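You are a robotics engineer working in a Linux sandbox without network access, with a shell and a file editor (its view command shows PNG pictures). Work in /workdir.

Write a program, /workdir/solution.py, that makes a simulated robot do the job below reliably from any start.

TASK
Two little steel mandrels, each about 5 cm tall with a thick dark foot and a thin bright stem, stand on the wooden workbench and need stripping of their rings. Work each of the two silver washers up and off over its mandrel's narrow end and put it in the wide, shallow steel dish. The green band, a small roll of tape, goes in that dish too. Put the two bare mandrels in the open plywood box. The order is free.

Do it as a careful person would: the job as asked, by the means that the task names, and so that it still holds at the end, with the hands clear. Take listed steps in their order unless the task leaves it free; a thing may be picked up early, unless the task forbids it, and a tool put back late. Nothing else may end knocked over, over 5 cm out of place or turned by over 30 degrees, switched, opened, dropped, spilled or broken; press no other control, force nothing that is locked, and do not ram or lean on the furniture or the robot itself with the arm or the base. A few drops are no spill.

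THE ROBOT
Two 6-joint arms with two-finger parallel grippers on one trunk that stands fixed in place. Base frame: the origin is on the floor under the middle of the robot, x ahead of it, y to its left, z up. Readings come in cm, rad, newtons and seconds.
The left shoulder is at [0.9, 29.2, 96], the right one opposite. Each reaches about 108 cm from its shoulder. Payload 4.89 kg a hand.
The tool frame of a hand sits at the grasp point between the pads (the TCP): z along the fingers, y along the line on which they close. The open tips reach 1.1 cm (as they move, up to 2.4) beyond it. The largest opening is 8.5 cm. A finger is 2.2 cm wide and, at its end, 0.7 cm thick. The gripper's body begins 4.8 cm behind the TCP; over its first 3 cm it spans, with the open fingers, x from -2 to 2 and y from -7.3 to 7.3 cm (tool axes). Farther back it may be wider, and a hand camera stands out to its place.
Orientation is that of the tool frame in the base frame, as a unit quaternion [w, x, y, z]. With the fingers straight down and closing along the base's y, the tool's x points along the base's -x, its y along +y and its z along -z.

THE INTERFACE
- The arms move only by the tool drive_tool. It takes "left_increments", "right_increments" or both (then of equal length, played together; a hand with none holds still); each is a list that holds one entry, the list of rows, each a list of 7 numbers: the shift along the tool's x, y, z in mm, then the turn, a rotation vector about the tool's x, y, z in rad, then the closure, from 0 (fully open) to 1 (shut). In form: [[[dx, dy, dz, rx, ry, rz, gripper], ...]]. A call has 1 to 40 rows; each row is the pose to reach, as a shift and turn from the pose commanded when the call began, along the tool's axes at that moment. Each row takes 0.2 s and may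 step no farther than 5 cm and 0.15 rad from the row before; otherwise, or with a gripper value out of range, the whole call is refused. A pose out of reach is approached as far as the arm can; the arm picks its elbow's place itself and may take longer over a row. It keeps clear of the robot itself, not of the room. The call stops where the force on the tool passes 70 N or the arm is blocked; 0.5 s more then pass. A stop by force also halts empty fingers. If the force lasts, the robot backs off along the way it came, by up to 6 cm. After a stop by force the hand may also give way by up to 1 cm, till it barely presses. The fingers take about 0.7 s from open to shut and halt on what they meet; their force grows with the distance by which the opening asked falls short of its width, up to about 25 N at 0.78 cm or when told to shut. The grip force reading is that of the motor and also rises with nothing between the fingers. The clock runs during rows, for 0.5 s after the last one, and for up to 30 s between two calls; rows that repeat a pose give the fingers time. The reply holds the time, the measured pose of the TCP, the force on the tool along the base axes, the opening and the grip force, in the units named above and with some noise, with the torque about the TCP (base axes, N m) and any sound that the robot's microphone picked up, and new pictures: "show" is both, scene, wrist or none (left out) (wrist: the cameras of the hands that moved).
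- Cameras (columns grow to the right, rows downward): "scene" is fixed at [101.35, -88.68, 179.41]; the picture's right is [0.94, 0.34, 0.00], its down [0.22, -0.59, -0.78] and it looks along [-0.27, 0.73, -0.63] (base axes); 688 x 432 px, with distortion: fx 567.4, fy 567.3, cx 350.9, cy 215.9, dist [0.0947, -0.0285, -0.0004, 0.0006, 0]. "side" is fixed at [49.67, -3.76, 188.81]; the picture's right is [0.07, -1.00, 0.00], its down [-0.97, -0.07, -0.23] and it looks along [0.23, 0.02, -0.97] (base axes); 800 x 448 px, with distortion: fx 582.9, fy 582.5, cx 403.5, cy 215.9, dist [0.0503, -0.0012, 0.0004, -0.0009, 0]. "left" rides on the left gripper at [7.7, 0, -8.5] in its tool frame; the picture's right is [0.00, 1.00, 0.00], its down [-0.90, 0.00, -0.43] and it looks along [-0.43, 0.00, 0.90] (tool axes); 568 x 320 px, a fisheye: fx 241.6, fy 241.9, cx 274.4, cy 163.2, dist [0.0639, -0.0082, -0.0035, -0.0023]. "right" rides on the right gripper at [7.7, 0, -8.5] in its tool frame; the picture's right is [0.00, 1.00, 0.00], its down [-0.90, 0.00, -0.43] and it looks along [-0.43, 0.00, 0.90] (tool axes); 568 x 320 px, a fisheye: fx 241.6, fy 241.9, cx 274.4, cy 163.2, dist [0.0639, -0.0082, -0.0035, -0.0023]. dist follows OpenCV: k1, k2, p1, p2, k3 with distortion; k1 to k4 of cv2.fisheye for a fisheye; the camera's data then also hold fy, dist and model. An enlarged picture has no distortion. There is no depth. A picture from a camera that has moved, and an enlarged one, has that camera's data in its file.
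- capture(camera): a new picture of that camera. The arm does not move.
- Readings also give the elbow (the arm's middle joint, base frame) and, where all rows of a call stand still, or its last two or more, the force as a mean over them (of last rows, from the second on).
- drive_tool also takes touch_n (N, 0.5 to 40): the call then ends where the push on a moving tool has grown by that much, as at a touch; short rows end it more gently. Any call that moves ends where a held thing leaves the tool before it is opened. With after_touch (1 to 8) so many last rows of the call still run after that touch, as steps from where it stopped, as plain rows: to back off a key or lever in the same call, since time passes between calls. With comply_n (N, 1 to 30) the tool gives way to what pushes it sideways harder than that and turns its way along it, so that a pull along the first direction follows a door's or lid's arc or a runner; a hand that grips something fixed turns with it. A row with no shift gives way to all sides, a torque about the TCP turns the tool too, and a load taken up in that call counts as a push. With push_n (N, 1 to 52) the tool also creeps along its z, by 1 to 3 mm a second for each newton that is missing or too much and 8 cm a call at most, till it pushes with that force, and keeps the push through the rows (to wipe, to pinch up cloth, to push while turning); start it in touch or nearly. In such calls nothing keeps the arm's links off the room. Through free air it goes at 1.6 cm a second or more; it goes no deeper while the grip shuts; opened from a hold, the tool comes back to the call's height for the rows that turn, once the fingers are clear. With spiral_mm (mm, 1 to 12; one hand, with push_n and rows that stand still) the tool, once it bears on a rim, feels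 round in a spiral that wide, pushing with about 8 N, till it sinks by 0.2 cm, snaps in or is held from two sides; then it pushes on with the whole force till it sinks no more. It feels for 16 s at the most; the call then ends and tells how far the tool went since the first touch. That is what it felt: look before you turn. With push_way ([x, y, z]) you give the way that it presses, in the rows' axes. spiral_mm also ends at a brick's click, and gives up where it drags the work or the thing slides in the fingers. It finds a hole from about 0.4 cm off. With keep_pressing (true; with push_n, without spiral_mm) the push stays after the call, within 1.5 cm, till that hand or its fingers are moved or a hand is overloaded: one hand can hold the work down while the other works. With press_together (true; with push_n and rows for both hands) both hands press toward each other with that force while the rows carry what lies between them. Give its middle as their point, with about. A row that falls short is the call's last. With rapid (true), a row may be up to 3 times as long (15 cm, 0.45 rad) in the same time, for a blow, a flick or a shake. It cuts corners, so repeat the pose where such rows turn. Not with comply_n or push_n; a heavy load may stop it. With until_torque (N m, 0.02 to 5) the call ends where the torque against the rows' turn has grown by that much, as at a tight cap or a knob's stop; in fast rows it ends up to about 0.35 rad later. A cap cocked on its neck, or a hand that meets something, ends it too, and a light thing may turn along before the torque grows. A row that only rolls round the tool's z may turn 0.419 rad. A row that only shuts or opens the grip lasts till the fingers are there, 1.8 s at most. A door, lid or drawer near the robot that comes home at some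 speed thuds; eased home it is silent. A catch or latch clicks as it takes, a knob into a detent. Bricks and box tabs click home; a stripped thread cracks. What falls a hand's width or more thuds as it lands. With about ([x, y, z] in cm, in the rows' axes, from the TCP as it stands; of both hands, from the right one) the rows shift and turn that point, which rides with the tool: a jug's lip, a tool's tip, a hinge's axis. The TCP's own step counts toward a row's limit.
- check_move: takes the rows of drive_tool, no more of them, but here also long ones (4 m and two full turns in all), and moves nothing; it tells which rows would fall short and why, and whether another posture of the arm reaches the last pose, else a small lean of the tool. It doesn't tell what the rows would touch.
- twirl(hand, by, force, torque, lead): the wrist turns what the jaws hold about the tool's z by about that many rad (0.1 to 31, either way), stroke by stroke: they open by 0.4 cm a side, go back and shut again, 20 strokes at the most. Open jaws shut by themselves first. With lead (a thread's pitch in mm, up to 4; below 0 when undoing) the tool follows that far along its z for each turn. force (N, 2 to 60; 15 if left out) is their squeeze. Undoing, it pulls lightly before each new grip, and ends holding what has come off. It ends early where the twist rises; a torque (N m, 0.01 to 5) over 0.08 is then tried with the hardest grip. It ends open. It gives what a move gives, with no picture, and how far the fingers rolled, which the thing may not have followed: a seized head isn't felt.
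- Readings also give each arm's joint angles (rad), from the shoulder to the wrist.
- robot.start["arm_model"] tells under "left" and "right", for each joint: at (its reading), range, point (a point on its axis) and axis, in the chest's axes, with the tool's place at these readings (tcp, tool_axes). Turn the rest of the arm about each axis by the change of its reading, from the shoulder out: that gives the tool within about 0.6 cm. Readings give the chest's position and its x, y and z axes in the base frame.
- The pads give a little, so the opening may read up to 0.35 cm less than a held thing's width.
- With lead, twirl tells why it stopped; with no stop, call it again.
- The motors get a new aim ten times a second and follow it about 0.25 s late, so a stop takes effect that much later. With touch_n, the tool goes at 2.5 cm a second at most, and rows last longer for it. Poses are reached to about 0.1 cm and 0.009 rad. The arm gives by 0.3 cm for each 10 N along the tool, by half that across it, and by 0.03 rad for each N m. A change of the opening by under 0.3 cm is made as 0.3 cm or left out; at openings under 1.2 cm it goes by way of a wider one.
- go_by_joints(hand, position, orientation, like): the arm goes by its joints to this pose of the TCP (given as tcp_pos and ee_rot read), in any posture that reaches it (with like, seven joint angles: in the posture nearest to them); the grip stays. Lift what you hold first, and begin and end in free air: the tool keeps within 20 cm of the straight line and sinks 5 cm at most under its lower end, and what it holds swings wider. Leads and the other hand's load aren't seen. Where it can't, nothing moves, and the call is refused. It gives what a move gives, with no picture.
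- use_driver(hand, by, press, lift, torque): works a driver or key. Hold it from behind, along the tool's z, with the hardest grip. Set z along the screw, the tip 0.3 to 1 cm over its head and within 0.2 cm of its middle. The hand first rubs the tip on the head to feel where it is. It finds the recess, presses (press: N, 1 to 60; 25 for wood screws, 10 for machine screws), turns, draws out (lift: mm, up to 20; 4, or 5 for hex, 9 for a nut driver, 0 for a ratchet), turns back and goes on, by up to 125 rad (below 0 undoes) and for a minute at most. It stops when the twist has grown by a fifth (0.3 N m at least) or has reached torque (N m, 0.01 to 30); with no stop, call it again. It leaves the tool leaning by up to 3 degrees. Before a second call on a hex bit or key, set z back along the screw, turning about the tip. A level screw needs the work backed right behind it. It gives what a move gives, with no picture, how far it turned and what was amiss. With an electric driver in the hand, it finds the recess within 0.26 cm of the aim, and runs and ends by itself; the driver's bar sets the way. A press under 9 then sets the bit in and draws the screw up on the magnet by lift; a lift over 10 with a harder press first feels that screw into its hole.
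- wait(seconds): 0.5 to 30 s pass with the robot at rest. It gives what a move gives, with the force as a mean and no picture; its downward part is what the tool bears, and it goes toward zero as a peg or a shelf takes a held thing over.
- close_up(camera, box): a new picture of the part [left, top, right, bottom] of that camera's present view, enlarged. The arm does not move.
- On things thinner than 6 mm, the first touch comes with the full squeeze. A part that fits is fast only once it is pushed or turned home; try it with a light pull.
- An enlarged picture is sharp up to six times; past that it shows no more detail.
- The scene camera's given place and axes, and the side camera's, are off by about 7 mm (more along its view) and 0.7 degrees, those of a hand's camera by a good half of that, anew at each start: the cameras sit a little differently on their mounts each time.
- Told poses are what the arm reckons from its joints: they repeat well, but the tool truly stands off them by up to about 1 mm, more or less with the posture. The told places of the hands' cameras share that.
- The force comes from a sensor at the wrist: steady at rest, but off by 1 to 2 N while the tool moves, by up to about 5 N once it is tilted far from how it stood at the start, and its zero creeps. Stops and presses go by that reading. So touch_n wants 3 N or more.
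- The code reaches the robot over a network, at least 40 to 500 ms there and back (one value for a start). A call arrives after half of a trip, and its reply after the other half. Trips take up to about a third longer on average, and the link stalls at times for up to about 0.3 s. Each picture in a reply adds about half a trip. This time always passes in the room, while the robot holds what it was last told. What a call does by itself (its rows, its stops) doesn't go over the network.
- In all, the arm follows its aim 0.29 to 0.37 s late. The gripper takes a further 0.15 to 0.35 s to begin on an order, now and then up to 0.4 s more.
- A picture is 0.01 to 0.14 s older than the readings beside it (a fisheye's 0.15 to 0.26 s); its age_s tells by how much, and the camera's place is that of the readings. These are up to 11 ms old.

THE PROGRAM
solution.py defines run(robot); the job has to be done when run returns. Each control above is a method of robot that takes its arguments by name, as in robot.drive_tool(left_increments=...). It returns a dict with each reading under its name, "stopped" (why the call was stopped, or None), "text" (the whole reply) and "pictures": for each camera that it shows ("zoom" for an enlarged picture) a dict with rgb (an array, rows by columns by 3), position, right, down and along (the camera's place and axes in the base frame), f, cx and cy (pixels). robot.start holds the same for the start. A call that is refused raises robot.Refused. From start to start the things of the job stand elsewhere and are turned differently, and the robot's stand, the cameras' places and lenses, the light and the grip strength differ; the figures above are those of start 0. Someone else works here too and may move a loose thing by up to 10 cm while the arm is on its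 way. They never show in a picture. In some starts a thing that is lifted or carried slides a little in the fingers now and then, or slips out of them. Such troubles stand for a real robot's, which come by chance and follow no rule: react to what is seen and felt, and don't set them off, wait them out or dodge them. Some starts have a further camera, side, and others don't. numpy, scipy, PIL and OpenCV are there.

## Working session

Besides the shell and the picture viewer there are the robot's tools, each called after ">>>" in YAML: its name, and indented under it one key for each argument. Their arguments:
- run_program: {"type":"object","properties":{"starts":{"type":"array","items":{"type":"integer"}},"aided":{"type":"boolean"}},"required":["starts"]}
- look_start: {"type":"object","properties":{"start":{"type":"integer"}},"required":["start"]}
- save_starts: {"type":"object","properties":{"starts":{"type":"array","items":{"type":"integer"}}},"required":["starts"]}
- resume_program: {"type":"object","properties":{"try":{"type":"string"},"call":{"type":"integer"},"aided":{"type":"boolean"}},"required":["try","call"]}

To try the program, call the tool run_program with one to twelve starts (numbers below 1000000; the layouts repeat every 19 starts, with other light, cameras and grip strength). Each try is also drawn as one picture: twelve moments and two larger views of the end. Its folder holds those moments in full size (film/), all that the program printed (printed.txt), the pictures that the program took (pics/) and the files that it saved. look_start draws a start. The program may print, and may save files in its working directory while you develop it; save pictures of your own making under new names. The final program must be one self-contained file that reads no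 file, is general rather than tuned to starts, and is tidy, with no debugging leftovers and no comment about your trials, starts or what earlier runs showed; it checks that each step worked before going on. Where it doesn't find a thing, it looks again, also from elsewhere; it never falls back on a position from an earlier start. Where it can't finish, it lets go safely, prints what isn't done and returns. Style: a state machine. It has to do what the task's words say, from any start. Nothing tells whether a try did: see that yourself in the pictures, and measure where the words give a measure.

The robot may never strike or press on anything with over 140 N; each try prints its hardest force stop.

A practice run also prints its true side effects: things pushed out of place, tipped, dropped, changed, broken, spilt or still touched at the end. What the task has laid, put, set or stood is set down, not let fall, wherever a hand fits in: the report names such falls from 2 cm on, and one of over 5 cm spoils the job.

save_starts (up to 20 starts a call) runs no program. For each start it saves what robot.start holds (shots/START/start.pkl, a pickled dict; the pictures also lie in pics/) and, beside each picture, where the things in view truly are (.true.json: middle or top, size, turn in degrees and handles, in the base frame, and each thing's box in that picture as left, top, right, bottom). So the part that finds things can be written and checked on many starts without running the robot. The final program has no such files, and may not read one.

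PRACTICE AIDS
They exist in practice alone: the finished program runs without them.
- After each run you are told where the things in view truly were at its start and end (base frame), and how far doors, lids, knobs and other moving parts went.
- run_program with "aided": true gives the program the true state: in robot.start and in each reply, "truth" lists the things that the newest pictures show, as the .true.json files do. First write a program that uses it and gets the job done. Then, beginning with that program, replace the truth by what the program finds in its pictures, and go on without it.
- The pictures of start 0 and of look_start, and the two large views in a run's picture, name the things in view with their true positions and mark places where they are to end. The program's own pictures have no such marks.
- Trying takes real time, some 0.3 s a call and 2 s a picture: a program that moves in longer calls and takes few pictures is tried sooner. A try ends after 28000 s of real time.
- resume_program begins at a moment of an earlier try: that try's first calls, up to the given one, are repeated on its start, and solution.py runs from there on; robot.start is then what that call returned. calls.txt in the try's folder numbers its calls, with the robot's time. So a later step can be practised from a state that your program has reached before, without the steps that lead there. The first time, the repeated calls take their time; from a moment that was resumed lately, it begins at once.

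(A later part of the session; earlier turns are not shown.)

```bash
cd /workdir; ls; ls dev dev/src; wc -l dev/src/*; cat dev/build.sh; cat dev/src/00_head.py dev/src/10_shapes.py
```

```text
dev
pics
runs
shots
solution.py
start0
view
dev:
aided1.py
aided2.py
base0.py
base1.py
brief.sh
build.sh
cal.pkl
cal2.pkl
cams.pkl
data.py
debug_tail.py
fing.pkl
lib.py
mont.py
pics.py
sc_drop.py
showlog.py
src
t1.py
t10.py
t11.py
t2.py
t3.py
t4.py
t5.py
t6.py
t7.py
t8.py
t9.py
t_cal.py
t_geo.py
t_geo2.py
t_prof.py
t_wash.py
v0.py

dev/src:
00_head.py
10_shapes.py
20_vision.py
30_arm.py
40_plan.py
50_job.py
   36 dev/src/00_head.py
  179 dev/src/10_shapes.py
  209 dev/src/20_vision.py
  124 dev/src/30_arm.py
  281 dev/src/40_plan.py
  330 dev/src/50_job.py
 1159 total
#!/bin/bash
cd /workdir; cat dev/src/*.py > solution.py; for f in "$@"; do cat dev/$f.py >> solution.py; done; python -c "import ast;ast.parse(open('solution.py').read())" && wc -l solution.py
"""Strip two mandrels: washers and tape go in the steel dish, the bare mandrels in the plywood box.

Everything is found with the hands' cameras, by matching simple models of the things against
the edges and colours of a picture. Lengths are in cm and angles in rad, in the base frame.
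"""
from dataclasses import dataclass, field, replace
from enum import Enum, auto
from itertools import product

import cv2
import numpy as np
from scipy.ndimage import distance_transform_edt, maximum_filter
from scipy.optimize import least_squares
from scipy.spatial.distance import cdist
from scipy.spatial.transform import Rotation

UP = np.array([0.0, 0.0, 1.0])


def unit(vectors):
    return vectors / (np.linalg.norm(vectors, axis=-1, keepdims=True) + 1e-12)


def turn(vector):
    return Rotation.from_rotvec(vector).as_matrix()


def apart(a, b):
    """Distance between two points as seen from above."""
    return np.hypot(a[0] - b[0], a[1] - b[1])


def ramp(values, low, high):
    return np.clip((values - low) / (high - low), 0, 1)


# ---------------------------------------------------------------- what the things look like

GREY, STEEL, GREEN, DARK, WOOD = range(5)


def ring(radius, height):
    """Points on a level circle; each row holds a point and the edge's direction there."""
    angles = np.linspace(0, 2 * np.pi, int(np.clip(24 * radius, 12, 48)), endpoint=False)
    cos, sin, zero = np.cos(angles), np.sin(angles), 0 * angles
    return np.column_stack([radius * cos, radius * sin, zero + height, -sin, cos, zero])


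def line(start, end, count):
    """Points on a straight edge, in the same form."""
    along = unit(np.subtract(end, start))
    return np.hstack([np.linspace(start, end, count), np.tile(along, (count, 1))])


def rectangle(half_x, half_y, height):
    corners = [(half_x, half_y, height), (-half_x, half_y, height),
               (-half_x, -half_y, height), (half_x, -half_y, height)]
    return np.vstack([line(corners[k - 1], corners[k], 16)[1:-1] for k in range(4)])


class Shape:
    """Edges and coloured patches of a thing, about the middle of its underside.

    grain is how finely it is searched for, and yaws are the turns in which it looks different.
    least_shown is the share of it that a picture has to show for a full score.
    """

    def __init__(self, edges, patches, grain, yaws=(0.0,), bulk=None, least_shown=0.85):
        self.edges, self.grain, self.yaws, self.least_shown = np.vstack(edges), grain, yaws, least_shown
        self.spots = np.vstack([points[:, :3] for _, points in patches] or [np.zeros((0, 3))])
        self.colours = np.array([colour for colour, points in patches for _ in points], int)
        self.points = np.vstack(bulk or edges)[:, :3]

    def solid(self, points):
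        return np.zeros(points.shape[:-1], bool)

    def outline(self, eye):
        return self.edges

    def in_sight(self, points, eye):
        path = points[:, None] + np.geomspace(0.1, 5, 16)[:, None] * unit(eye - points)[:, None]
        return ~self.solid(path).any(1)

    def marks(self, eye):
        """Edge points, edge directions, colour spots and their colours that show from eye."""
        edges = self.outline(eye)
        edges, seen = edges[self.in_sight(edges[:, :3], eye)], self.in_sight(self.spots, eye)
        return edges[:, :3], edges[:, 3:], self.spots[seen], self.colours[seen]


class Turned(Shape):
    """A round part with a profile of (radius, height): it has flanks and hides its far side."""

    def __init__(self, profile, edges, patches, grain, bore=0.0):
        super().__init__(edges, patches, grain)
        self.profile, self.bore = profile, bore

    def solid(self, points):
        radii, heights = np.transpose(self.profile)
        radius = np.hypot(points[..., 0], points[..., 1])
        skin = np.interp(points[..., 2], heights, radii, left=0, right=0)
        return (self.bore < radius) & (radius < skin - 0.02)

    def outline(self, eye):
        side, edges = np.cross(UP, unit(eye)), [self.edges]
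        for (radius, low), (other, high) in zip(self.profile, self.profile[1:]):
            if radius == other:
                count = int(1 + 6 * (high - low) * np.linalg.norm(side))
                edges += [line(flank + low * UP, flank + high * UP, count)
                          for flank in (radius * unit(side), -radius * unit(side))]
        return np.vstack(edges)


class Lying(Turned):
    """A turned part on its side, with its axis along x."""
    LAID = turn([0, np.pi / 2, 0]).T

    def __init__(self, profile, edges, patches, grain):
        super().__init__(profile, edges, patches, grain)
        self.origin = np.array([-profile[-1][1] / 2, 0, max(profile)[0]])
        self.points = self.points @ self.LAID + self.origin
        self.yaws = np.arange(24) * np.pi / 12

    def marks(self, eye):
        edges, directions, spots, colours = super().marks(self.LAID @ (eye - self.origin))
        return (edges @ self.LAID + self.origin, directions @ self.LAID,
                spots @ self.LAID + self.origin, colours)


class Crate(Shape):
    """The box, whose walls hide the far edges of its underside."""

    def solid(self, points):
        return (abs(points[..., :2]) < BOX_OUTSIDE - 0.02).all(-1) & (points[..., 2] < BOX_HEIGHT)


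def mandrel_profile(radius):
    foot, top = 3 * radius, 5.5 * radius
    return [(radius - 0.1, 0), (radius, 0.15), (radius, foot - 0.3), (radius - 0.18, foot),
            (STEM_RADIUS, foot), (STEM_RADIUS, top - 0.18), (STEM_RADIUS - 0.11, top)]


def standing_mandrel(radius, colour):
    profile = mandrel_profile(radius)
    patches = [(STEEL, ring(0.15, 5.5 * radius)), (colour, ring(radius - 0.2, 3 * radius))]
    return Turned(profile, [ring(*profile[k]) for k in (1, 2, 4, 5, 6)], patches, 0.08)


def lying_mandrel(radius, colour):
    """A bright foot is polished and mirrors what is round it, so only a dark one has a patch."""
    profile, foot, top = mandrel_profile(radius), 3 * radius, 5.5 * radius
    patches = [(STEEL, line((-STEM_RADIUS, 0, foot + 0.4), (-STEM_RADIUS, 0, top - 0.4), 8))]
    if colour == DARK:
        patches.append((DARK, line((-radius, 0, 0.4), (-radius, 0, foot - 0.5), 8)))
    return Lying(profile, [ring(*profile[k]) for k in (0, 3, 6)], patches, 0.08)


def finger_pads(width):
    """The two pads as their own camera sees them, in the tool frame."""
    inner = width / 2 + 0.04
    seam, outer, tip = inner + 0.16, inner + 0.68, tip_reach(width) - 0.24
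    root = tip - 3.49
    sides = [((1.1, seam, tip - 0.1), (1.1, seam, root + 0.1), 14),
             ((1.1, outer, tip - 0.1), (1.1, outer, root + 0.1), 14),
             ((-1.12, inner, tip - 0.5), (-1.12, inner, root + 0.1), 14),
             ((1.1, inner + 0.1, tip), (1.1, outer - 0.05, tip), 10),
             ((1.1, seam + 0.05, root), (1.1, outer - 0.05, root), 10),
             ((-1.12, inner + 0.03, root), (-1.12, seam + 0.1, root), 6)]
    return Shape([line(np.multiply(a, [1, s, 1]), np.multiply(b, [1, s, 1]), count)
                  for a, b, count in sides for s in (-1, 1)], [], 0.04)


MANDREL_FEET, STEM_RADIUS = ((0.8, DARK), (0.9, STEEL)), 0.44
WASHER_RADIUS, WASHER_BORE, WASHER_HEIGHT = 1.2, 0.63, 0.26
TAPE_RADIUS, TAPE_CORE, TAPE_BORE, TAPE_HEIGHT = 3.12, 2.07, 1.74, 1.88
DISH_RADIUS, DISH_INSIDE, DISH_FLOOR, DISH_HEIGHT = 7.5, 6.1, 1.35, 4.1
BOX_OUTSIDE, BOX_INSIDE = np.array([10.5, 8.75]), np.array([9.9, 8.15])
BOX_FLOOR, BOX_HEIGHT = 0.5, 6.3

STANDING = [standing_mandrel(*foot) for foot in MANDREL_FEET]
LYING = [lying_mandrel(*foot) for foot in MANDREL_FEET]
WASHER = Shape([ring(WASHER_RADIUS, WASHER_HEIGHT), ring(WASHER_BORE, WASHER_HEIGHT)],
               [(STEEL, ring(0.92, WASHER_HEIGHT))], 0.08)
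TAPE = Turned([(TAPE_RADIUS, 0), (TAPE_RADIUS, TAPE_HEIGHT)],
              [ring(TAPE_RADIUS, 0)] + [ring(r, TAPE_HEIGHT) for r in (TAPE_RADIUS, TAPE_CORE, TAPE_BORE)],
              [(GREEN, ring(2.6, TAPE_HEIGHT))], 0.1, TAPE_BORE)
DISH = Shape([ring(DISH_RADIUS, DISH_HEIGHT)], [(GREY, ring(r, DISH_HEIGHT)) for r in (4.5, 6.5)], 0.25,
             bulk=[ring(DISH_RADIUS, DISH_HEIGHT), ring(6.5, 2.15), ring(DISH_INSIDE, 0.6)], least_shown=0.4)
BOX = Crate([rectangle(*BOX_INSIDE, BOX_HEIGHT), rectangle(*BOX_OUTSIDE, BOX_HEIGHT), rectangle(*BOX_OUTSIDE, 0)],
            [(WOOD, rectangle(*BOX_INSIDE + 0.3, BOX_HEIGHT))], 0.3, np.arange(52) * np.pi / 52,
            [rectangle(*size, z) for size in (BOX_INSIDE, BOX_OUTSIDE) for z in (0, BOX_HEIGHT / 2, BOX_HEIGHT)], 0.4)


@dataclass(eq=False)
class Thing:
    """A shape at a place; score tells how well a picture bears that out, from 0 to 1."""
    shape: Shape
    place: np.ndarray
    axes: np.ndarray = field(default_factory=lambda: np.eye(3))
    score: float = 0.0

    @property
    def points(self):
        return self.shape.points @ self.axes.T + self.place

    @property
    def middle(self):
        return self.place + UP * (self.shape.points[:, 2].min() + self.shape.points[:, 2].max()) / 2

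    def marks(self, eye):
        edges, directions, spots, colours = self.shape.marks((eye - self.place) @ self.axes)
        return (edges @ self.axes.T + self.place, directions @ self.axes.T,
                spots @ self.axes.T + self.place, colours)
```

```bash
cd /workdir; cat dev/src/20_vision.py dev/src/30_arm.py
```

```text
# ---------------------------------------------------------------- finding them in pictures

def sample(image, pixels):
    pixels = pixels.astype(np.float32)
    return cv2.remap(image, pixels[..., 0], pixels[..., 1], cv2.INTER_LINEAR,
                     borderMode=cv2.BORDER_REPLICATE)


def blur(image, sigma):
    return cv2.GaussianBlur(image, (0, 0), sigma)


class View:
    """A picture from a hand's camera, as log tones: brightness, warmth and greenness."""

    def __init__(self, picture, camera, hand=None):
        told = Rotation.from_matrix(
            np.column_stack([picture['right'], picture['down'], picture['along']])).as_matrix()
        self.picture, self.camera, self.hand = picture, camera, hand
        self.eye = picture['position'] + told @ camera.shift
        self.axes = told @ camera.twist
        self.size = np.array(picture['rgb'].shape[1::-1])
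        red, green, blue = np.log(picture['rgb'].astype(np.float32) + 4).transpose(2, 0, 1)
        self.tones = np.dstack([(red + green + blue) / 3, red - blue, green - (red + blue) / 2])

    def project(self, points):
        lens = self.picture
        x, y, z = np.moveaxis((points - self.eye) @ self.axes, -1, 0)
        if lens.get('model') == 'fisheye':
            radius = np.hypot(x, y) + 1e-9
            angle = np.arctan2(radius, z)
            scale = angle * np.polyval([*lens['dist'][::-1], 1], angle ** 2) / radius
        else:
            scale = 1 / np.maximum(z, 1e-3)
        return np.stack([lens['cx'] + lens['f'] * scale * x,
                         lens['cy'] + lens.get('fy', lens['f']) * scale * y], -1)

    def shows(self, points):
        """Which points lie in the picture, and not behind the camera's own hand."""
        pixels = self.project(points)
        shown = ((pixels > 2) & (pixels < self.size - 3)).all(-1)
        shown &= unit(points - self.eye) @ self.axes[:, 2] > np.cos(1.05)
        if self.hand is not None:
            tcp, axes, width = self.hand
            eye, ray = (self.eye - tcp) @ axes, (points - self.eye) @ axes
            crossing = eye + ray * (eye[0] - 1.2) / np.maximum(-ray[..., :1], 1e-6)
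            behind_tips = tip_reach(width) - crossing[..., 2]
            finger = np.interp(behind_tips, (0, 1.2, 3.5, 4.3, 6), (0.9, 1.6, 1.9, 3.4, 7))
            shown &= (behind_tips < 0) | (abs(crossing[..., 1]) > width / 2 + finger)
        return shown

    def from_above(self, xs, ys, height):
        """The tones on a level grid, and which of its cells the picture shows."""
        grid = np.stack(np.broadcast_arrays(xs[:, None], ys[None, :], height), -1)
        pixels_per_cell = (xs[1] - xs[0]) * self.picture['f'] / (self.eye[2] - height)
        tones = blur(self.tones, max(0.3, 0.4 * pixels_per_cell))
        return sample(tones, self.project(grid)), self.shows(grid)

    def colours(self, tones):
        """How much each cell looks GREY, STEEL, GREEN, DARK and WOOD, judged against the bench."""
        light, warmth, greenness = np.moveaxis(tones - self.camera.wood, -1, 0)
        green, cool = ramp(greenness, 0.15, 0.3), ramp(-warmth, 0.1, 0.25)
        grey = cool * (1 - green) * ramp(warmth, -0.9, -0.7) * ramp(light, -1.5, -1.1)
        return np.stack([grey, grey * ramp(light, -1.05, -0.75), green, ramp(-light, 0.8, 1.2), 1 - cool])


@dataclass
class Camera:
    """How a hand's camera truly sits against its told place, and the bench's tones in it."""
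    shift: np.ndarray = field(default_factory=lambda: np.zeros(3))
    twist: np.ndarray = field(default_factory=lambda: np.eye(3))
    wood: np.ndarray = field(default_factory=lambda: np.zeros(3))


def edge_field(tones):
    """Edges as complex numbers: near 1 in size where clear, at twice the angle of their normal."""
    soft = blur(tones, 0.8)
    slope = (cv2.Sobel(soft, -1, 0, 1) + 1j * cv2.Sobel(soft, -1, 1, 0)) / 8
    square, power = (slope ** 2).sum(2), (abs(slope) ** 2).sum(2)
    return (blur(square.real, 1.2) + 1j * blur(square.imag, 1.2)) / (blur(power, 1.2) + 0.02 ** 2)


def scan(view, guesses, span):
    """Slide the guesses over the bench by up to span; gives the matches, best first."""
    eye, level = view.eye, guesses[0].middle[2]
    step = max(guesses[0].shape.grain, (eye[2] - level) / view.picture['f'])
    cell = step / 2
    shifts = step * np.arange(-int(span / step), int(span / step) + 1)

    def flatten(points):
        gain = (eye[2] - level) / (eye[2] - points[:, 2:])
        return eye[:2] + (points - eye)[:, :2] * gain, gain

    flat, gain = flatten(np.vstack([guess.points for guess in guesses]))
    corner = (flat - span * gain).min(0) - 1
    xs, ys = map(np.arange, corner, (flat + span * gain).max(0) + 1, (cell, cell))
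    tones, shown = view.from_above(xs, ys, level)
    edges, colours = edge_field(tones) * shown, view.colours(tones) * shown

    def cells(points, dx, dy):
        flat, gain = flatten(points)
        rows = np.rint((flat[:, :1] + gain * dx - corner[0]) / cell).astype(int)
        columns = np.rint((flat[:, 1:] + gain * dy - corner[1]) / cell).astype(int)
        return rows[:, :, None] * len(ys) + columns[:, None, :]

    def visible(index, least_share):
        return np.maximum(shown.take(index).sum(0), least_share * len(index))

    def match(guess, dx, dy):
        aside = np.array([dx.mean(), dy.mean(), 0])
        points, directions, spots, wanted = guess.marks(eye - aside)
        normals = np.cross(points + aside - eye, directions)[:, :2] @ [1, 1j]
        index = cells(points, dx, dy)
        agreement = np.einsum('n,nij->ij', normals.conj() / (normals + 1e-9), edges.take(index)).real
        score = agreement / visible(index, guess.shape.least_shown)
        if len(spots):
            index = cells(spots, dx, dy)
            score *= colours.take(index + wanted[:, None, None] * shown.size).sum(0) / visible(index, guess.shape.least_shown ** 2)
        return score

    scores = np.zeros((len(guesses), len(shifts), len(shifts)), np.float32)
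    tile_count = 1 + int(10 * span / np.linalg.norm(guesses[0].middle - eye))
    for rows, columns in product(np.array_split(np.arange(len(shifts)), tile_count), repeat=2):
        dx, dy = shifts[rows], shifts[columns]
        if shown.take(cells(guesses[0].points, dx[[0, -1]], dy[[0, -1]])).any():
            scores[:, rows[:, None], columns] = [match(guess, dx, dy) for guess in guesses]
    best = scores.max(0)
    peaks = np.argwhere(best == maximum_filter(best, 1 + 2 * int(min(span, 1) / step)))
    matches = []
    for i, j in sorted(peaks, key=lambda peak: -best[tuple(peak)])[:20]:
        guess = guesses[scores[:, i, j].argmax()]
        matches.append(replace(guess, place=guess.place + [shifts[i], shifts[j], 0], score=best[i, j]))
    return matches


def snap(view, thing, pivot, spread):
    """Shift a thing and turn it about pivot till its edges lie on those of the picture.

    spread holds how far it may be off: three shifts and three turns.
    """
    points, directions, _, _ = thing.marks(view.eye)
    shown = view.shows(points)
    if not shown.any():
        return thing
    points, directions = points[shown], directions[shown]
    soft, change = blur(view.tones, 0.8), np.zeros(6)
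    grain = thing.shape.grain * view.picture['f'] / np.linalg.norm(thing.middle - view.eye)

    def moved(change, points):
        shift, twist = np.split(change * spread, 2)
        return (points - pivot) @ turn(twist).T + pivot + shift

    for reach in np.maximum(grain * np.array([1.5, 0.8, 0.5]), 2):
        here = view.project(moved(change, points))
        normals = unit(view.project(moved(change, points + 0.01 * directions)) - here) @ [[0, 1], [-1, 0]]
        offsets = np.arange(-reach, reach + 0.1, 0.25)
        across = here[:, None] + offsets[:, None] * normals[:, None]
        contrast = np.linalg.norm(sample(soft, across + normals[:, None] / 2)
                                  - sample(soft, across - normals[:, None] / 2), axis=2)
        best = np.arange(len(here)), np.argmax(contrast * np.exp(-0.5 * (offsets / reach) ** 2), 1)
        goals, weights = across[best], ramp(contrast[best], 0, 0.05)

        def misses(change):
            return np.r_[weights * ((view.project(moved(change, points)) - goals) * normals).sum(1), change / 2]

        change = least_squares(misses, change, loss='cauchy', f_scale=reach / 5, max_nfev=12).x
    return replace(thing, place=moved(change, thing.place), axes=turn((change * spread)[3:]) @ thing.axes)


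def measure_camera(view, pads):
    """Where a camera truly sits, from a picture of its own finger pads; None if they don't match."""
    view.hand = None
    matches = [scan(view, [replace(pads, place=pads.place + rise * UP)], 1.8)[0]
               for rise in np.arange(-2, 2.01, 0.1)]
    spread = np.array([0.5, 0.5, 0.5, 0.002, 0.002, 0.002])
    fits = [scan(view, [snap(view, match, view.eye, spread)], 0)[0]
            for match in sorted(matches, key=lambda match: -match.score)[:4]]
    best = max(fits, key=lambda fit: fit.score)
    if best.score < 0.55:
        return None
    undo = pads.axes @ best.axes.T
    eye = undo @ (view.eye - best.place) + pads.place
    return Camera((eye - view.eye) @ view.axes, view.axes.T @ undo @ view.axes)


def bench_height(views, middle):
    """The level, below two views of the bench near middle, at which they agree best."""
    xs, ys = (np.arange(-30, 30, 0.25) + value for value in middle[:2])

    def best_of(heights, detail):
        def agreement(height):
            (a, shown_a), (b, shown_b) = (view.from_above(xs, ys, height) for view in views)
            both, alike = shown_a & shown_b, np.tanh(detail(a[..., 0])) * np.tanh(detail(b[..., 0]))
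            return alike[both].sum() / (both.sum() + 2000)
        return max(heights, key=agreement)

    rough = best_of(min(view.eye[2] for view in views) - np.arange(20, 70, 0.75),
                    lambda light: 20 * (blur(light, 1) - blur(light, 4)))
    return best_of(rough + np.arange(-2.5, 2.51, 0.1), lambda light: 100 * np.gradient(blur(light, 0.7), axis=1))


def bench_tones(view, middle):
    """The usual tones of the bench round middle."""
    xs, ys = (np.arange(-20, 20, 0.5) + value for value in middle[:2])
    tones, shown = view.from_above(xs, ys, middle[2])
    tones = tones[shown]
    return np.median(tones[tones[:, 0] > np.median(tones[:, 0])], axis=0)


# ---------------------------------------------------------------- the arms

FULL_OPENING, PAD_HALF_WIDTH = 8.5, 1.1
CAMERA_MOUNT = np.array([7.7, 0, -8.5])
TILTS = (0.0, 0.17, 0.35, 0.52)


class Setback(Exception):
    """A step didn't work: the arm was stopped, or the thing isn't in the fingers."""


def tip_reach(width):
    """How far the fingertips stand beyond the TCP at an opening."""
    return np.sqrt(5.75 ** 2 - (width / 2 - 0.57) ** 2) - 3.3


def hand_axes(yaw, tilt):
    """Tool axes with the fingers down, their tips leaning by tilt toward the direction yaw."""
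    return turn(yaw * UP) @ turn([0, -tilt, 0]) @ np.diag([-1.0, 1.0, -1.0])


def hand_gaps(things, tcps, axes, opening):
    """For each thing and each TCP, the least gap to the gripper; below 0 where they meet."""
    tip, half, tcps = tip_reach(opening), opening / 2, np.atleast_2d(tcps) @ axes
    blocks = [((0, 0, tip - 1), (PAD_HALF_WIDTH, half + 0.75, 1)),
              ((0, 0, tip - 2.75), (1.4, half + 2, 0.75)),
              ((0, 0, tip - 5.5), (2, half + 3.2, 2)),
              ((0, 0, -6.3), (2, 7.3, 1.5)),
              ((0, 0, -12), (4.2, 7.3, 4.2)),
              (CAMERA_MOUNT, (2.2, 2.5, 2.2))]
    gaps = np.zeros((len(things), len(tcps)))
    for k, thing in enumerate(things):
        local = (thing.points @ axes).T[:, None, :] - tcps.T[:, :, None]
        gaps[k] = np.min([(abs(local - np.reshape(middle, (3, 1, 1))) - np.reshape(size, (3, 1, 1))).max(0).min(1)
                          for middle, size in blocks], axis=0)
    return gaps


class Arm:
    """One arm with its gripper and camera."""

    def __init__(self, robot, side):
        self.robot, self.side, self.readings = robot, side, robot.start
        self.sign = 1 if side == 'left' else -1
        self.shoulder = np.array([6, 42 * self.sign, 96])
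        self.camera, self.opening = Camera(), FULL_OPENING
        self.held_width = None

    @property
    def tcp(self):
        return np.array(self.readings[self.side + '_tcp_pos'], float)

    @property
    def axes(self):
        return Rotation.from_quat(np.roll(self.readings[self.side + '_ee_rot'], -1)).as_matrix()

    @property
    def attitude(self):
        axes = self.axes
        return np.arctan2(-axes[0, 1], axes[1, 1]), np.arcsin(-axes[2, 0])

    @property
    def width(self):
        return self.readings[self.side + '_width']

    def heading(self, points):
        """The direction in which the arm lies when it reaches for the points."""
        x, y, _ = np.transpose(points - self.shoulder)
        return np.arctan2(y, x) + self.sign * np.arcsin(12.7 / np.hypot(x, y))

    def reaches(self, tcps, axes):
        wrist = tcps - 24.2 * axes[:, 2]
        heading = self.heading(wrist)
        across = np.transpose([-np.sin(heading), np.cos(heading), 0 * heading])
        forearm_end = wrist - 10 * unit(np.cross(axes[:, 2], across)) + 12.7 * self.sign * across
        return np.linalg.norm(forearm_end - self.shoulder, axis=-1) < 80.3

    def drive(self, rows, **options):
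        closure = 1 - self.opening / FULL_OPENING
        rows = [[float(value) for value in (*row, closure)] for row in rows]
        self.readings = self.robot.drive_tool(**{self.side + '_increments': [rows]}, **options)
        stopped = self.readings['stopped']
        if stopped and self.held_width:
            self.readings = self.robot.wait(seconds=0.7)
        if self.held_width and self.width < self.held_width - 0.4:
            self.held_width = None
            raise Setback('the thing slipped out of the fingers')
        return stopped

    def move(self, tcp, attitude=None, step=3.0, **options):
        """Go straight to a pose. With touch_n, tells whether a touch ended the move."""
        start, end = np.r_[self.tcp, self.attitude], np.r_[tcp, attitude or self.attitude]
        change = end - start
        count = 1 + int(max(np.linalg.norm(change[:3]) / step, np.linalg.norm(change[3:]) / 0.12))
        for leg in np.array_split(np.linspace(start, end, count + 1)[1:], 1 + count // 22):
            here, axes = self.tcp, self.axes
            rows = [(*10 * (pose[:3] - here) @ axes,
                     *Rotation.from_matrix(axes.T @ hand_axes(*pose[3:])).as_rotvec()) for pose in leg]
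            stopped = self.drive(rows + rows[-1:] * 2, **options)
            if stopped and 'touch_n' in options:
                return True
            if stopped or np.linalg.norm(self.tcp - leg[-1, :3]) > 1.5:
                raise Setback(stopped or 'the arm fell short')
        return False

    def set_fingers(self, opening):
        self.opening, self.held_width = float(np.clip(opening, 0, FULL_OPENING)), None
        self.drive([np.zeros(6)] * 5)

    def look(self):
        picture = self.robot.capture(camera=self.side)['pictures'][self.side]
        return View(picture, self.camera, (self.tcp, self.axes, self.width))

    def look_closely(self, view, points, margin):
        """An enlarged view of the points and a margin round them, unless they fill the view."""
        pixels = view.project(np.vstack([points + margin * way for way in np.r_[np.eye(3), -np.eye(3)]]))
        half = max(np.ptp(pixels, axis=0).max() / 2, 35)
        if half > 130:
            return view
        middle = np.clip((pixels.min(0) + pixels.max(0)) / 2, half, view.size - half)
        box = [int(value) for value in (*middle - half, *middle + half)]
        return View(self.robot.close_up(camera=self.side, box=box)['pictures']['zoom'], self.camera, view.hand)
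```

```bash
cd /workdir; cat dev/src/40_plan.py
```

```text
# ---------------------------------------------------------------- what is known of the bench

@dataclass(eq=False)
class Kind:
    """A sort of thing, and the heights over the bench at which it may rest, give or take play.

    Parts have a container, and in it slots: (away from the arm, to its left).
    """
    name: str
    count: int
    shapes: list
    least_score: float = 0.45
    levels: tuple = (0.0,)
    play: float = 0.0
    container: 'Kind' = None
    slots: tuple = ()


DISHES = Kind('steel dish', 1, [DISH])
BOXES = Kind('plywood box', 1, [BOX], least_score=0.6)
WASHERS = Kind('washer', 2, [WASHER], levels=(0.0, TAPE_HEIGHT, 2.55), play=0.4,
               container=DISHES, slots=((-3.3, -2.3), (-3.3, 2.3)))
TAPES = Kind('roll of tape', 1, [TAPE], levels=(0.0, DISH_HEIGHT), container=DISHES, slots=((1.6, 0),))
MANDRELS = Kind('mandrel', 2, STANDING + LYING, container=BOXES, slots=((-1.5, 2.5), (-1.5, -2.5)))
PARTS = (WASHERS, TAPES, MANDRELS)


def floor_margin(container, points):
    """How far the points lie inside the edge of a container's floor."""
    local = ((points - container.place) @ container.axes)[..., :2]
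    if container.shape is DISH:
        return DISH_INSIDE - np.linalg.norm(local, axis=-1)
    return (BOX_INSIDE - abs(local)).min(-1)


def floor_height(container):
    return container.place[2] + (DISH_FLOOR if container.shape is DISH else BOX_FLOOR)


class Bench:
    """The bench's height and the things that have been seen on it."""

    def __init__(self, height):
        self.height = height
        self.things = {kind: [] for kind in (DISHES, BOXES, *PARTS)}

    def containers(self):
        return self.things[DISHES] + self.things[BOXES]

    def others(self, thing):
        return [other for things in self.things.values() for other in things if other is not thing]

    def forget(self, thing):
        for kind, things in self.things.items():
            self.things[kind] = [other for other in things if other is not thing]

    def stowed(self, kind):
        return [thing for container in self.things[kind.container] for thing in self.things[kind]
                if floor_margin(container, thing.place) > 0 and thing.place[2] < floor_height(container) + 2.3]

    def loose(self, kind):
        return [thing for thing in self.things[kind] if thing not in self.stowed(kind)]

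    def missing(self, kind):
        return max(0, kind.count - len(self.things[kind]))

    def threaded(self, thing):
        """The rings round a standing mandrel, or the mandrel in a ring."""
        def is_round(ring, mandrel):
            bore = {WASHER: WASHER_BORE + 0.3, TAPE: TAPE_BORE}.get(ring.shape, 0)
            return mandrel.shape in STANDING and apart(ring.place, mandrel.place) < bore

        return [other for other in self.others(thing) if is_round(thing, other) or is_round(other, thing)]

    def covered(self, thing):
        """Whether the tape lies on a thing and hides it."""
        return thing.shape is WASHER and any(apart(thing.place, tape.place) < TAPE_RADIUS + WASHER_RADIUS / 2
                                             for tape in self.things[TAPES])

    def ground(self, point):
        """The height of what a thing at this point rests on."""
        return max([floor_height(container) for container in self.containers()
                    if floor_margin(container, point) > 0], default=self.height)

    def guesses(self, kind, eye, point):
        """Each way in which a thing of this kind may stand on the line from eye through point."""
        guesses = []
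        for shape, level in product(kind.shapes, kind.levels):
            rise, place = Thing(shape, np.zeros(3)).middle[2], point
            for _ in range(2):
                base = max(self.height + level, self.ground(place)) if kind.container else self.height
                place = eye + (point - eye) * (base + rise - eye[2]) / (point[2] - eye[2]) - rise * UP
            guesses += [Thing(shape, place, turn(yaw * UP)) for yaw in shape.yaws]
        return guesses

    def find(self, arm, view, kind, point, span, count=1):
        """Note up to count things of a kind, not known yet, within span of point; gives them."""
        def is_new(thing):
            return all(apart(thing.middle, other.middle) > 1.5 for other in self.things[kind])

        fits, found = [], []
        spread = np.array([1, 1, kind.play, 0, 0, 0.2])
        matches = scan(view, self.guesses(kind, view.eye, point), span)
        for match in [m for m in matches if is_new(m) and m.score > 0.5 * kind.least_score][:count + 3]:
            if sum(fit.score > kind.least_score + 0.15 for fit in fits) >= count:
                break
            close = arm.look_closely(view, match.points, 1.5)
            guess = scan(close, self.guesses(kind, close.eye, match.middle), 15 * match.shape.grain)[0]
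            fit = scan(close, [snap(close, guess, guess.middle, spread)], 0)[0]
            if all(apart(fit.middle, other.middle) > 1.5 or fit.score > other.score + 0.1 for other in fits):
                fits.append(fit)
        for fit in sorted(fits, key=lambda fit: -fit.score):
            if len(found) < count and fit.score > kind.least_score and is_new(fit):
                self.things[kind].append(fit)
                found.append(fit)
        return found

    def bare_spots(self, view, middle):
        """Places in a view with bare wood all round them."""
        xs, ys = (np.arange(-30, 30, 0.5) + value for value in middle[:2])
        tones, shown = view.from_above(xs, ys, self.height)
        colours = view.colours(tones)
        room = 0.5 * distance_transform_edt(shown & (colours[WOOD] > 0.5) & (colours[DARK] < 0.5))
        spots = np.array([(xs[i], ys[j], self.height) for i, j in 3 * np.argwhere(room[::3, ::3] > 4)])
        return np.array([spot for spot in spots if self.ground(spot) == self.height]).reshape(-1, 3)


# ---------------------------------------------------------------- where to put the hand

HOVER, CLEARANCE, OPEN_BY = 8.5, 1.3, 1.4


@dataclass
class Grip:
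    """A way to hold a shape.

    point goes between the pads, and the fingertips go down to the height low, both in the shape's
    frame. sway is how far the thing may lean when set down. yaw, if any, ties the hand to the shape.
    """
    width: float
    point: tuple
    low: float
    sway: float
    yaw: float = None
    cost: float = 0.0

    @property
    def highest(self):
        """How high over the bench the fingertips have to go with this grip."""
        return max(HOVER, BOX_HEIGHT + CLEARANCE + self.low)


def lying_grips(radius):
    """By the foot, by the stem, and from end to end."""
    return [Grip(2 * radius, (-radius, 0, radius), 0.15, 0.6, yaw=0.0),
            Grip(2 * STEM_RADIUS, (radius / 4 + 1.5, 0, radius), 0.15, 0.2, yaw=0.0, cost=0.8),
            Grip(5.5 * radius, (0, 0, radius), 0.15, 0.6, yaw=np.pi / 2, cost=1.5)]


GRIPS = {WASHER: [Grip(2 * WASHER_RADIUS, (0, 0, WASHER_HEIGHT / 2), -0.4, 0.6)],
         TAPE: [Grip(2 * TAPE_RADIUS, (0, 0, 1.2), 0.4, 0.2)],
         **{shape: [Grip(2 * STEM_RADIUS, (0, 0, 3 * radius + 1.1), 3 * radius + 0.35, 0.0)]
            for shape, (radius, _) in zip(STANDING, MANDREL_FEET)},
         **{shape: lying_grips(radius) for shape, (radius, _) in zip(LYING, MANDREL_FEET)}}


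@dataclass
class Hold:
    """A hand on a thing."""
    arm: Arm
    thing: Thing
    grip: Grip
    attitude: tuple

    def __post_init__(self):
        grip, tilt = self.grip, self.attitude[1]
        toward_low_corner = tilt * PAD_HALF_WIDTH
        dip = (PAD_HALF_WIDTH - toward_low_corner) * np.sin(tilt)
        depth = (grip.point[2] - grip.low - dip) / np.cos(tilt)
        self.axes, self.opening = hand_axes(*self.attitude), grip.width + OPEN_BY
        self.tcp = (self.thing.place + self.thing.axes @ grip.point
                    + self.axes @ [-toward_low_corner, 0, depth - tip_reach(grip.width)])

    def load(self, axes):
        """The held thing's points and the fingertips' low corner, from the TCP, with other axes."""
        points = (self.thing.points - self.tcp) @ self.axes @ axes.T
        return points, axes @ [PAD_HALF_WIDTH, 0, tip_reach(self.grip.width)]

    def raised(self, tcp, axes, height):
        """The TCP over tcp that has the fingertips at a height."""
        return tcp * [1, 1, 0] + UP * (height - self.load(axes)[1][2])

    def backed_off(self, height):
        """The TCP back along the fingers' line that has the fingertips at a height."""
        rise = self.raised(self.tcp, self.axes, height)[2] - self.tcp[2]
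        return self.tcp + self.axes[:, 2] * rise / self.axes[2, 2]

    def is_like(self, other):
        return apart(self.tcp, other.tcp) < 1.5 and abs(np.sin(self.attitude[0] - other.attitude[0])) < 0.6


def crowding(gaps, wanted):
    """The cost of gaps that are smaller than wanted."""
    return np.maximum(0, wanted - gaps) + 5 * np.maximum(0, 0.2 - gaps)


def plan_set_down(bench, hold, spots, wish):
    """The best of the spots for a held thing, as (cost, spot, TCP, attitude); None if out of reach."""
    arm, plans = hold.arm, []
    obstacles = [other for other in bench.others(hold.thing) if apart(other.place, wish) < 35]
    tilts = [tilt for tilt in TILTS if abs(tilt - hold.attitude[1]) <= hold.grip.sway]
    for tilt, swing in product(tilts if len(spots) else (), (0, -0.6, 0.6, -1.2, 1.2)):
        attitude = arm.heading(wish) + swing, tilt
        axes = hand_axes(*attitude)
        points, corner = hold.load(axes)
        middle = (points.min(0) + points.max(0)) / 2
        tcps = spots - [*middle[:2], min(points[:, 2].min(), corner[2])]
        within = arm.reaches(hold.raised(tcps, axes, bench.height + hold.grip.highest), axes)
        if not within.any():
            continue
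        places, tcps = spots[within], tcps[within]
        radius = np.linalg.norm((points - middle)[:, :2], axis=1).max()
        costs = (0.5 * np.linalg.norm((places - wish)[:, :2], axis=1) + 0.2 * abs(swing) + abs(tilt - hold.attitude[1])
                 + crowding(hand_gaps(obstacles, tcps, axes, hold.opening), 0.7).sum(0))
        for other in obstacles:
            costs += crowding(cdist(places[:, :2], other.points[:, :2]).min(1) - radius, 0.8)
        best = costs.argmin()
        plans.append((costs[best], places[best], tcps[best], attitude))
    return min(plans, key=lambda plan: plan[0], default=None)


def plan_stowing(bench, kind, hold, shunned=()):
    """Where in its container to set a held thing down, away from the shunned spots."""
    container = bench.things[kind.container][0]
    slot = kind.slots[len(bench.stowed(kind)) % kind.count]
    wish = container.place + turn(hold.arm.heading(container.place) * UP) @ [*slot, 0]
    steps = np.arange(-8, 9) * (0.7 if container.shape is DISH else 1.2)
    spots = np.array([(wish[0] + x, wish[1] + y, floor_height(container)) for x, y in product(steps, steps)])
    spots = [spot for spot in spots[floor_margin(container, spots) > hold.grip.width / 2 + 0.5]
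             if all(apart(spot, other) > 2 for other in shunned)]
    return plan_set_down(bench, hold, np.array(spots), wish)


def plan_hold(bench, arms, kind, thing, failures, least_gap):
    """The best hold that leaves least_gap round the hand, by an arm that can stow the thing if one can."""
    threaded = bench.threaded(thing)
    if any(other.shape is WASHER for other in threaded):
        return None
    obstacles = [other for other in bench.others(thing) if apart(other.place, thing.place) < 30
                 and not (other.shape in STANDING and other in threaded)]
    plans = []
    for arm, grip, tilt in product(arms, GRIPS[thing.shape], TILTS):
        heading, swings, options = arm.heading(thing.place), np.arange(-1.5, 1.6, 0.25), []
        if grip.yaw is not None:
            swings = np.arctan2(thing.axes[1, 0], thing.axes[0, 0]) + grip.yaw - heading + np.pi * np.arange(-2, 3)
        for swing in swings[abs(swings) < 1.8]:
            hold = Hold(arm, thing, grip, (heading + swing, tilt))
            gaps = hand_gaps(obstacles, hold.tcp, hold.axes, hold.opening)
            top = hold.raised(hold.tcp, hold.axes, bench.height + grip.highest)
            if (gaps > least_gap).all() and arm.reaches(top, hold.axes):
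                options.append((grip.cost + 2 * tilt + 0.2 * abs(swing) + crowding(gaps, 1.2).sum()
                                + sum(map(hold.is_like, failures)), hold))
        if options:
            cost, hold = min(options, key=lambda option: option[0])
            stowing = plan_stowing(bench, kind, hold)
            plans.append((cost + (min(stowing[0], 6) if stowing else 8), hold))
    return min(plans, key=lambda plan: plan[0], default=(None, None))[1]


def plan_viewpoint(arms, point, height):
    """Arm, TCP and attitude for the steepest free view of a point from a height over it."""
    for tilt, arm in product((*TILTS, 0.7), arms):
        attitude = arm.heading(point), tilt
        axes = hand_axes(*attitude)
        sight = hand_axes(attitude[0], tilt + 0.2)[:, 2]
        tcp = point + sight * height / sight[2] - axes @ CAMERA_MOUNT
        if arm.reaches(tcp, axes):
            return arm, tcp, attitude
    return None
```

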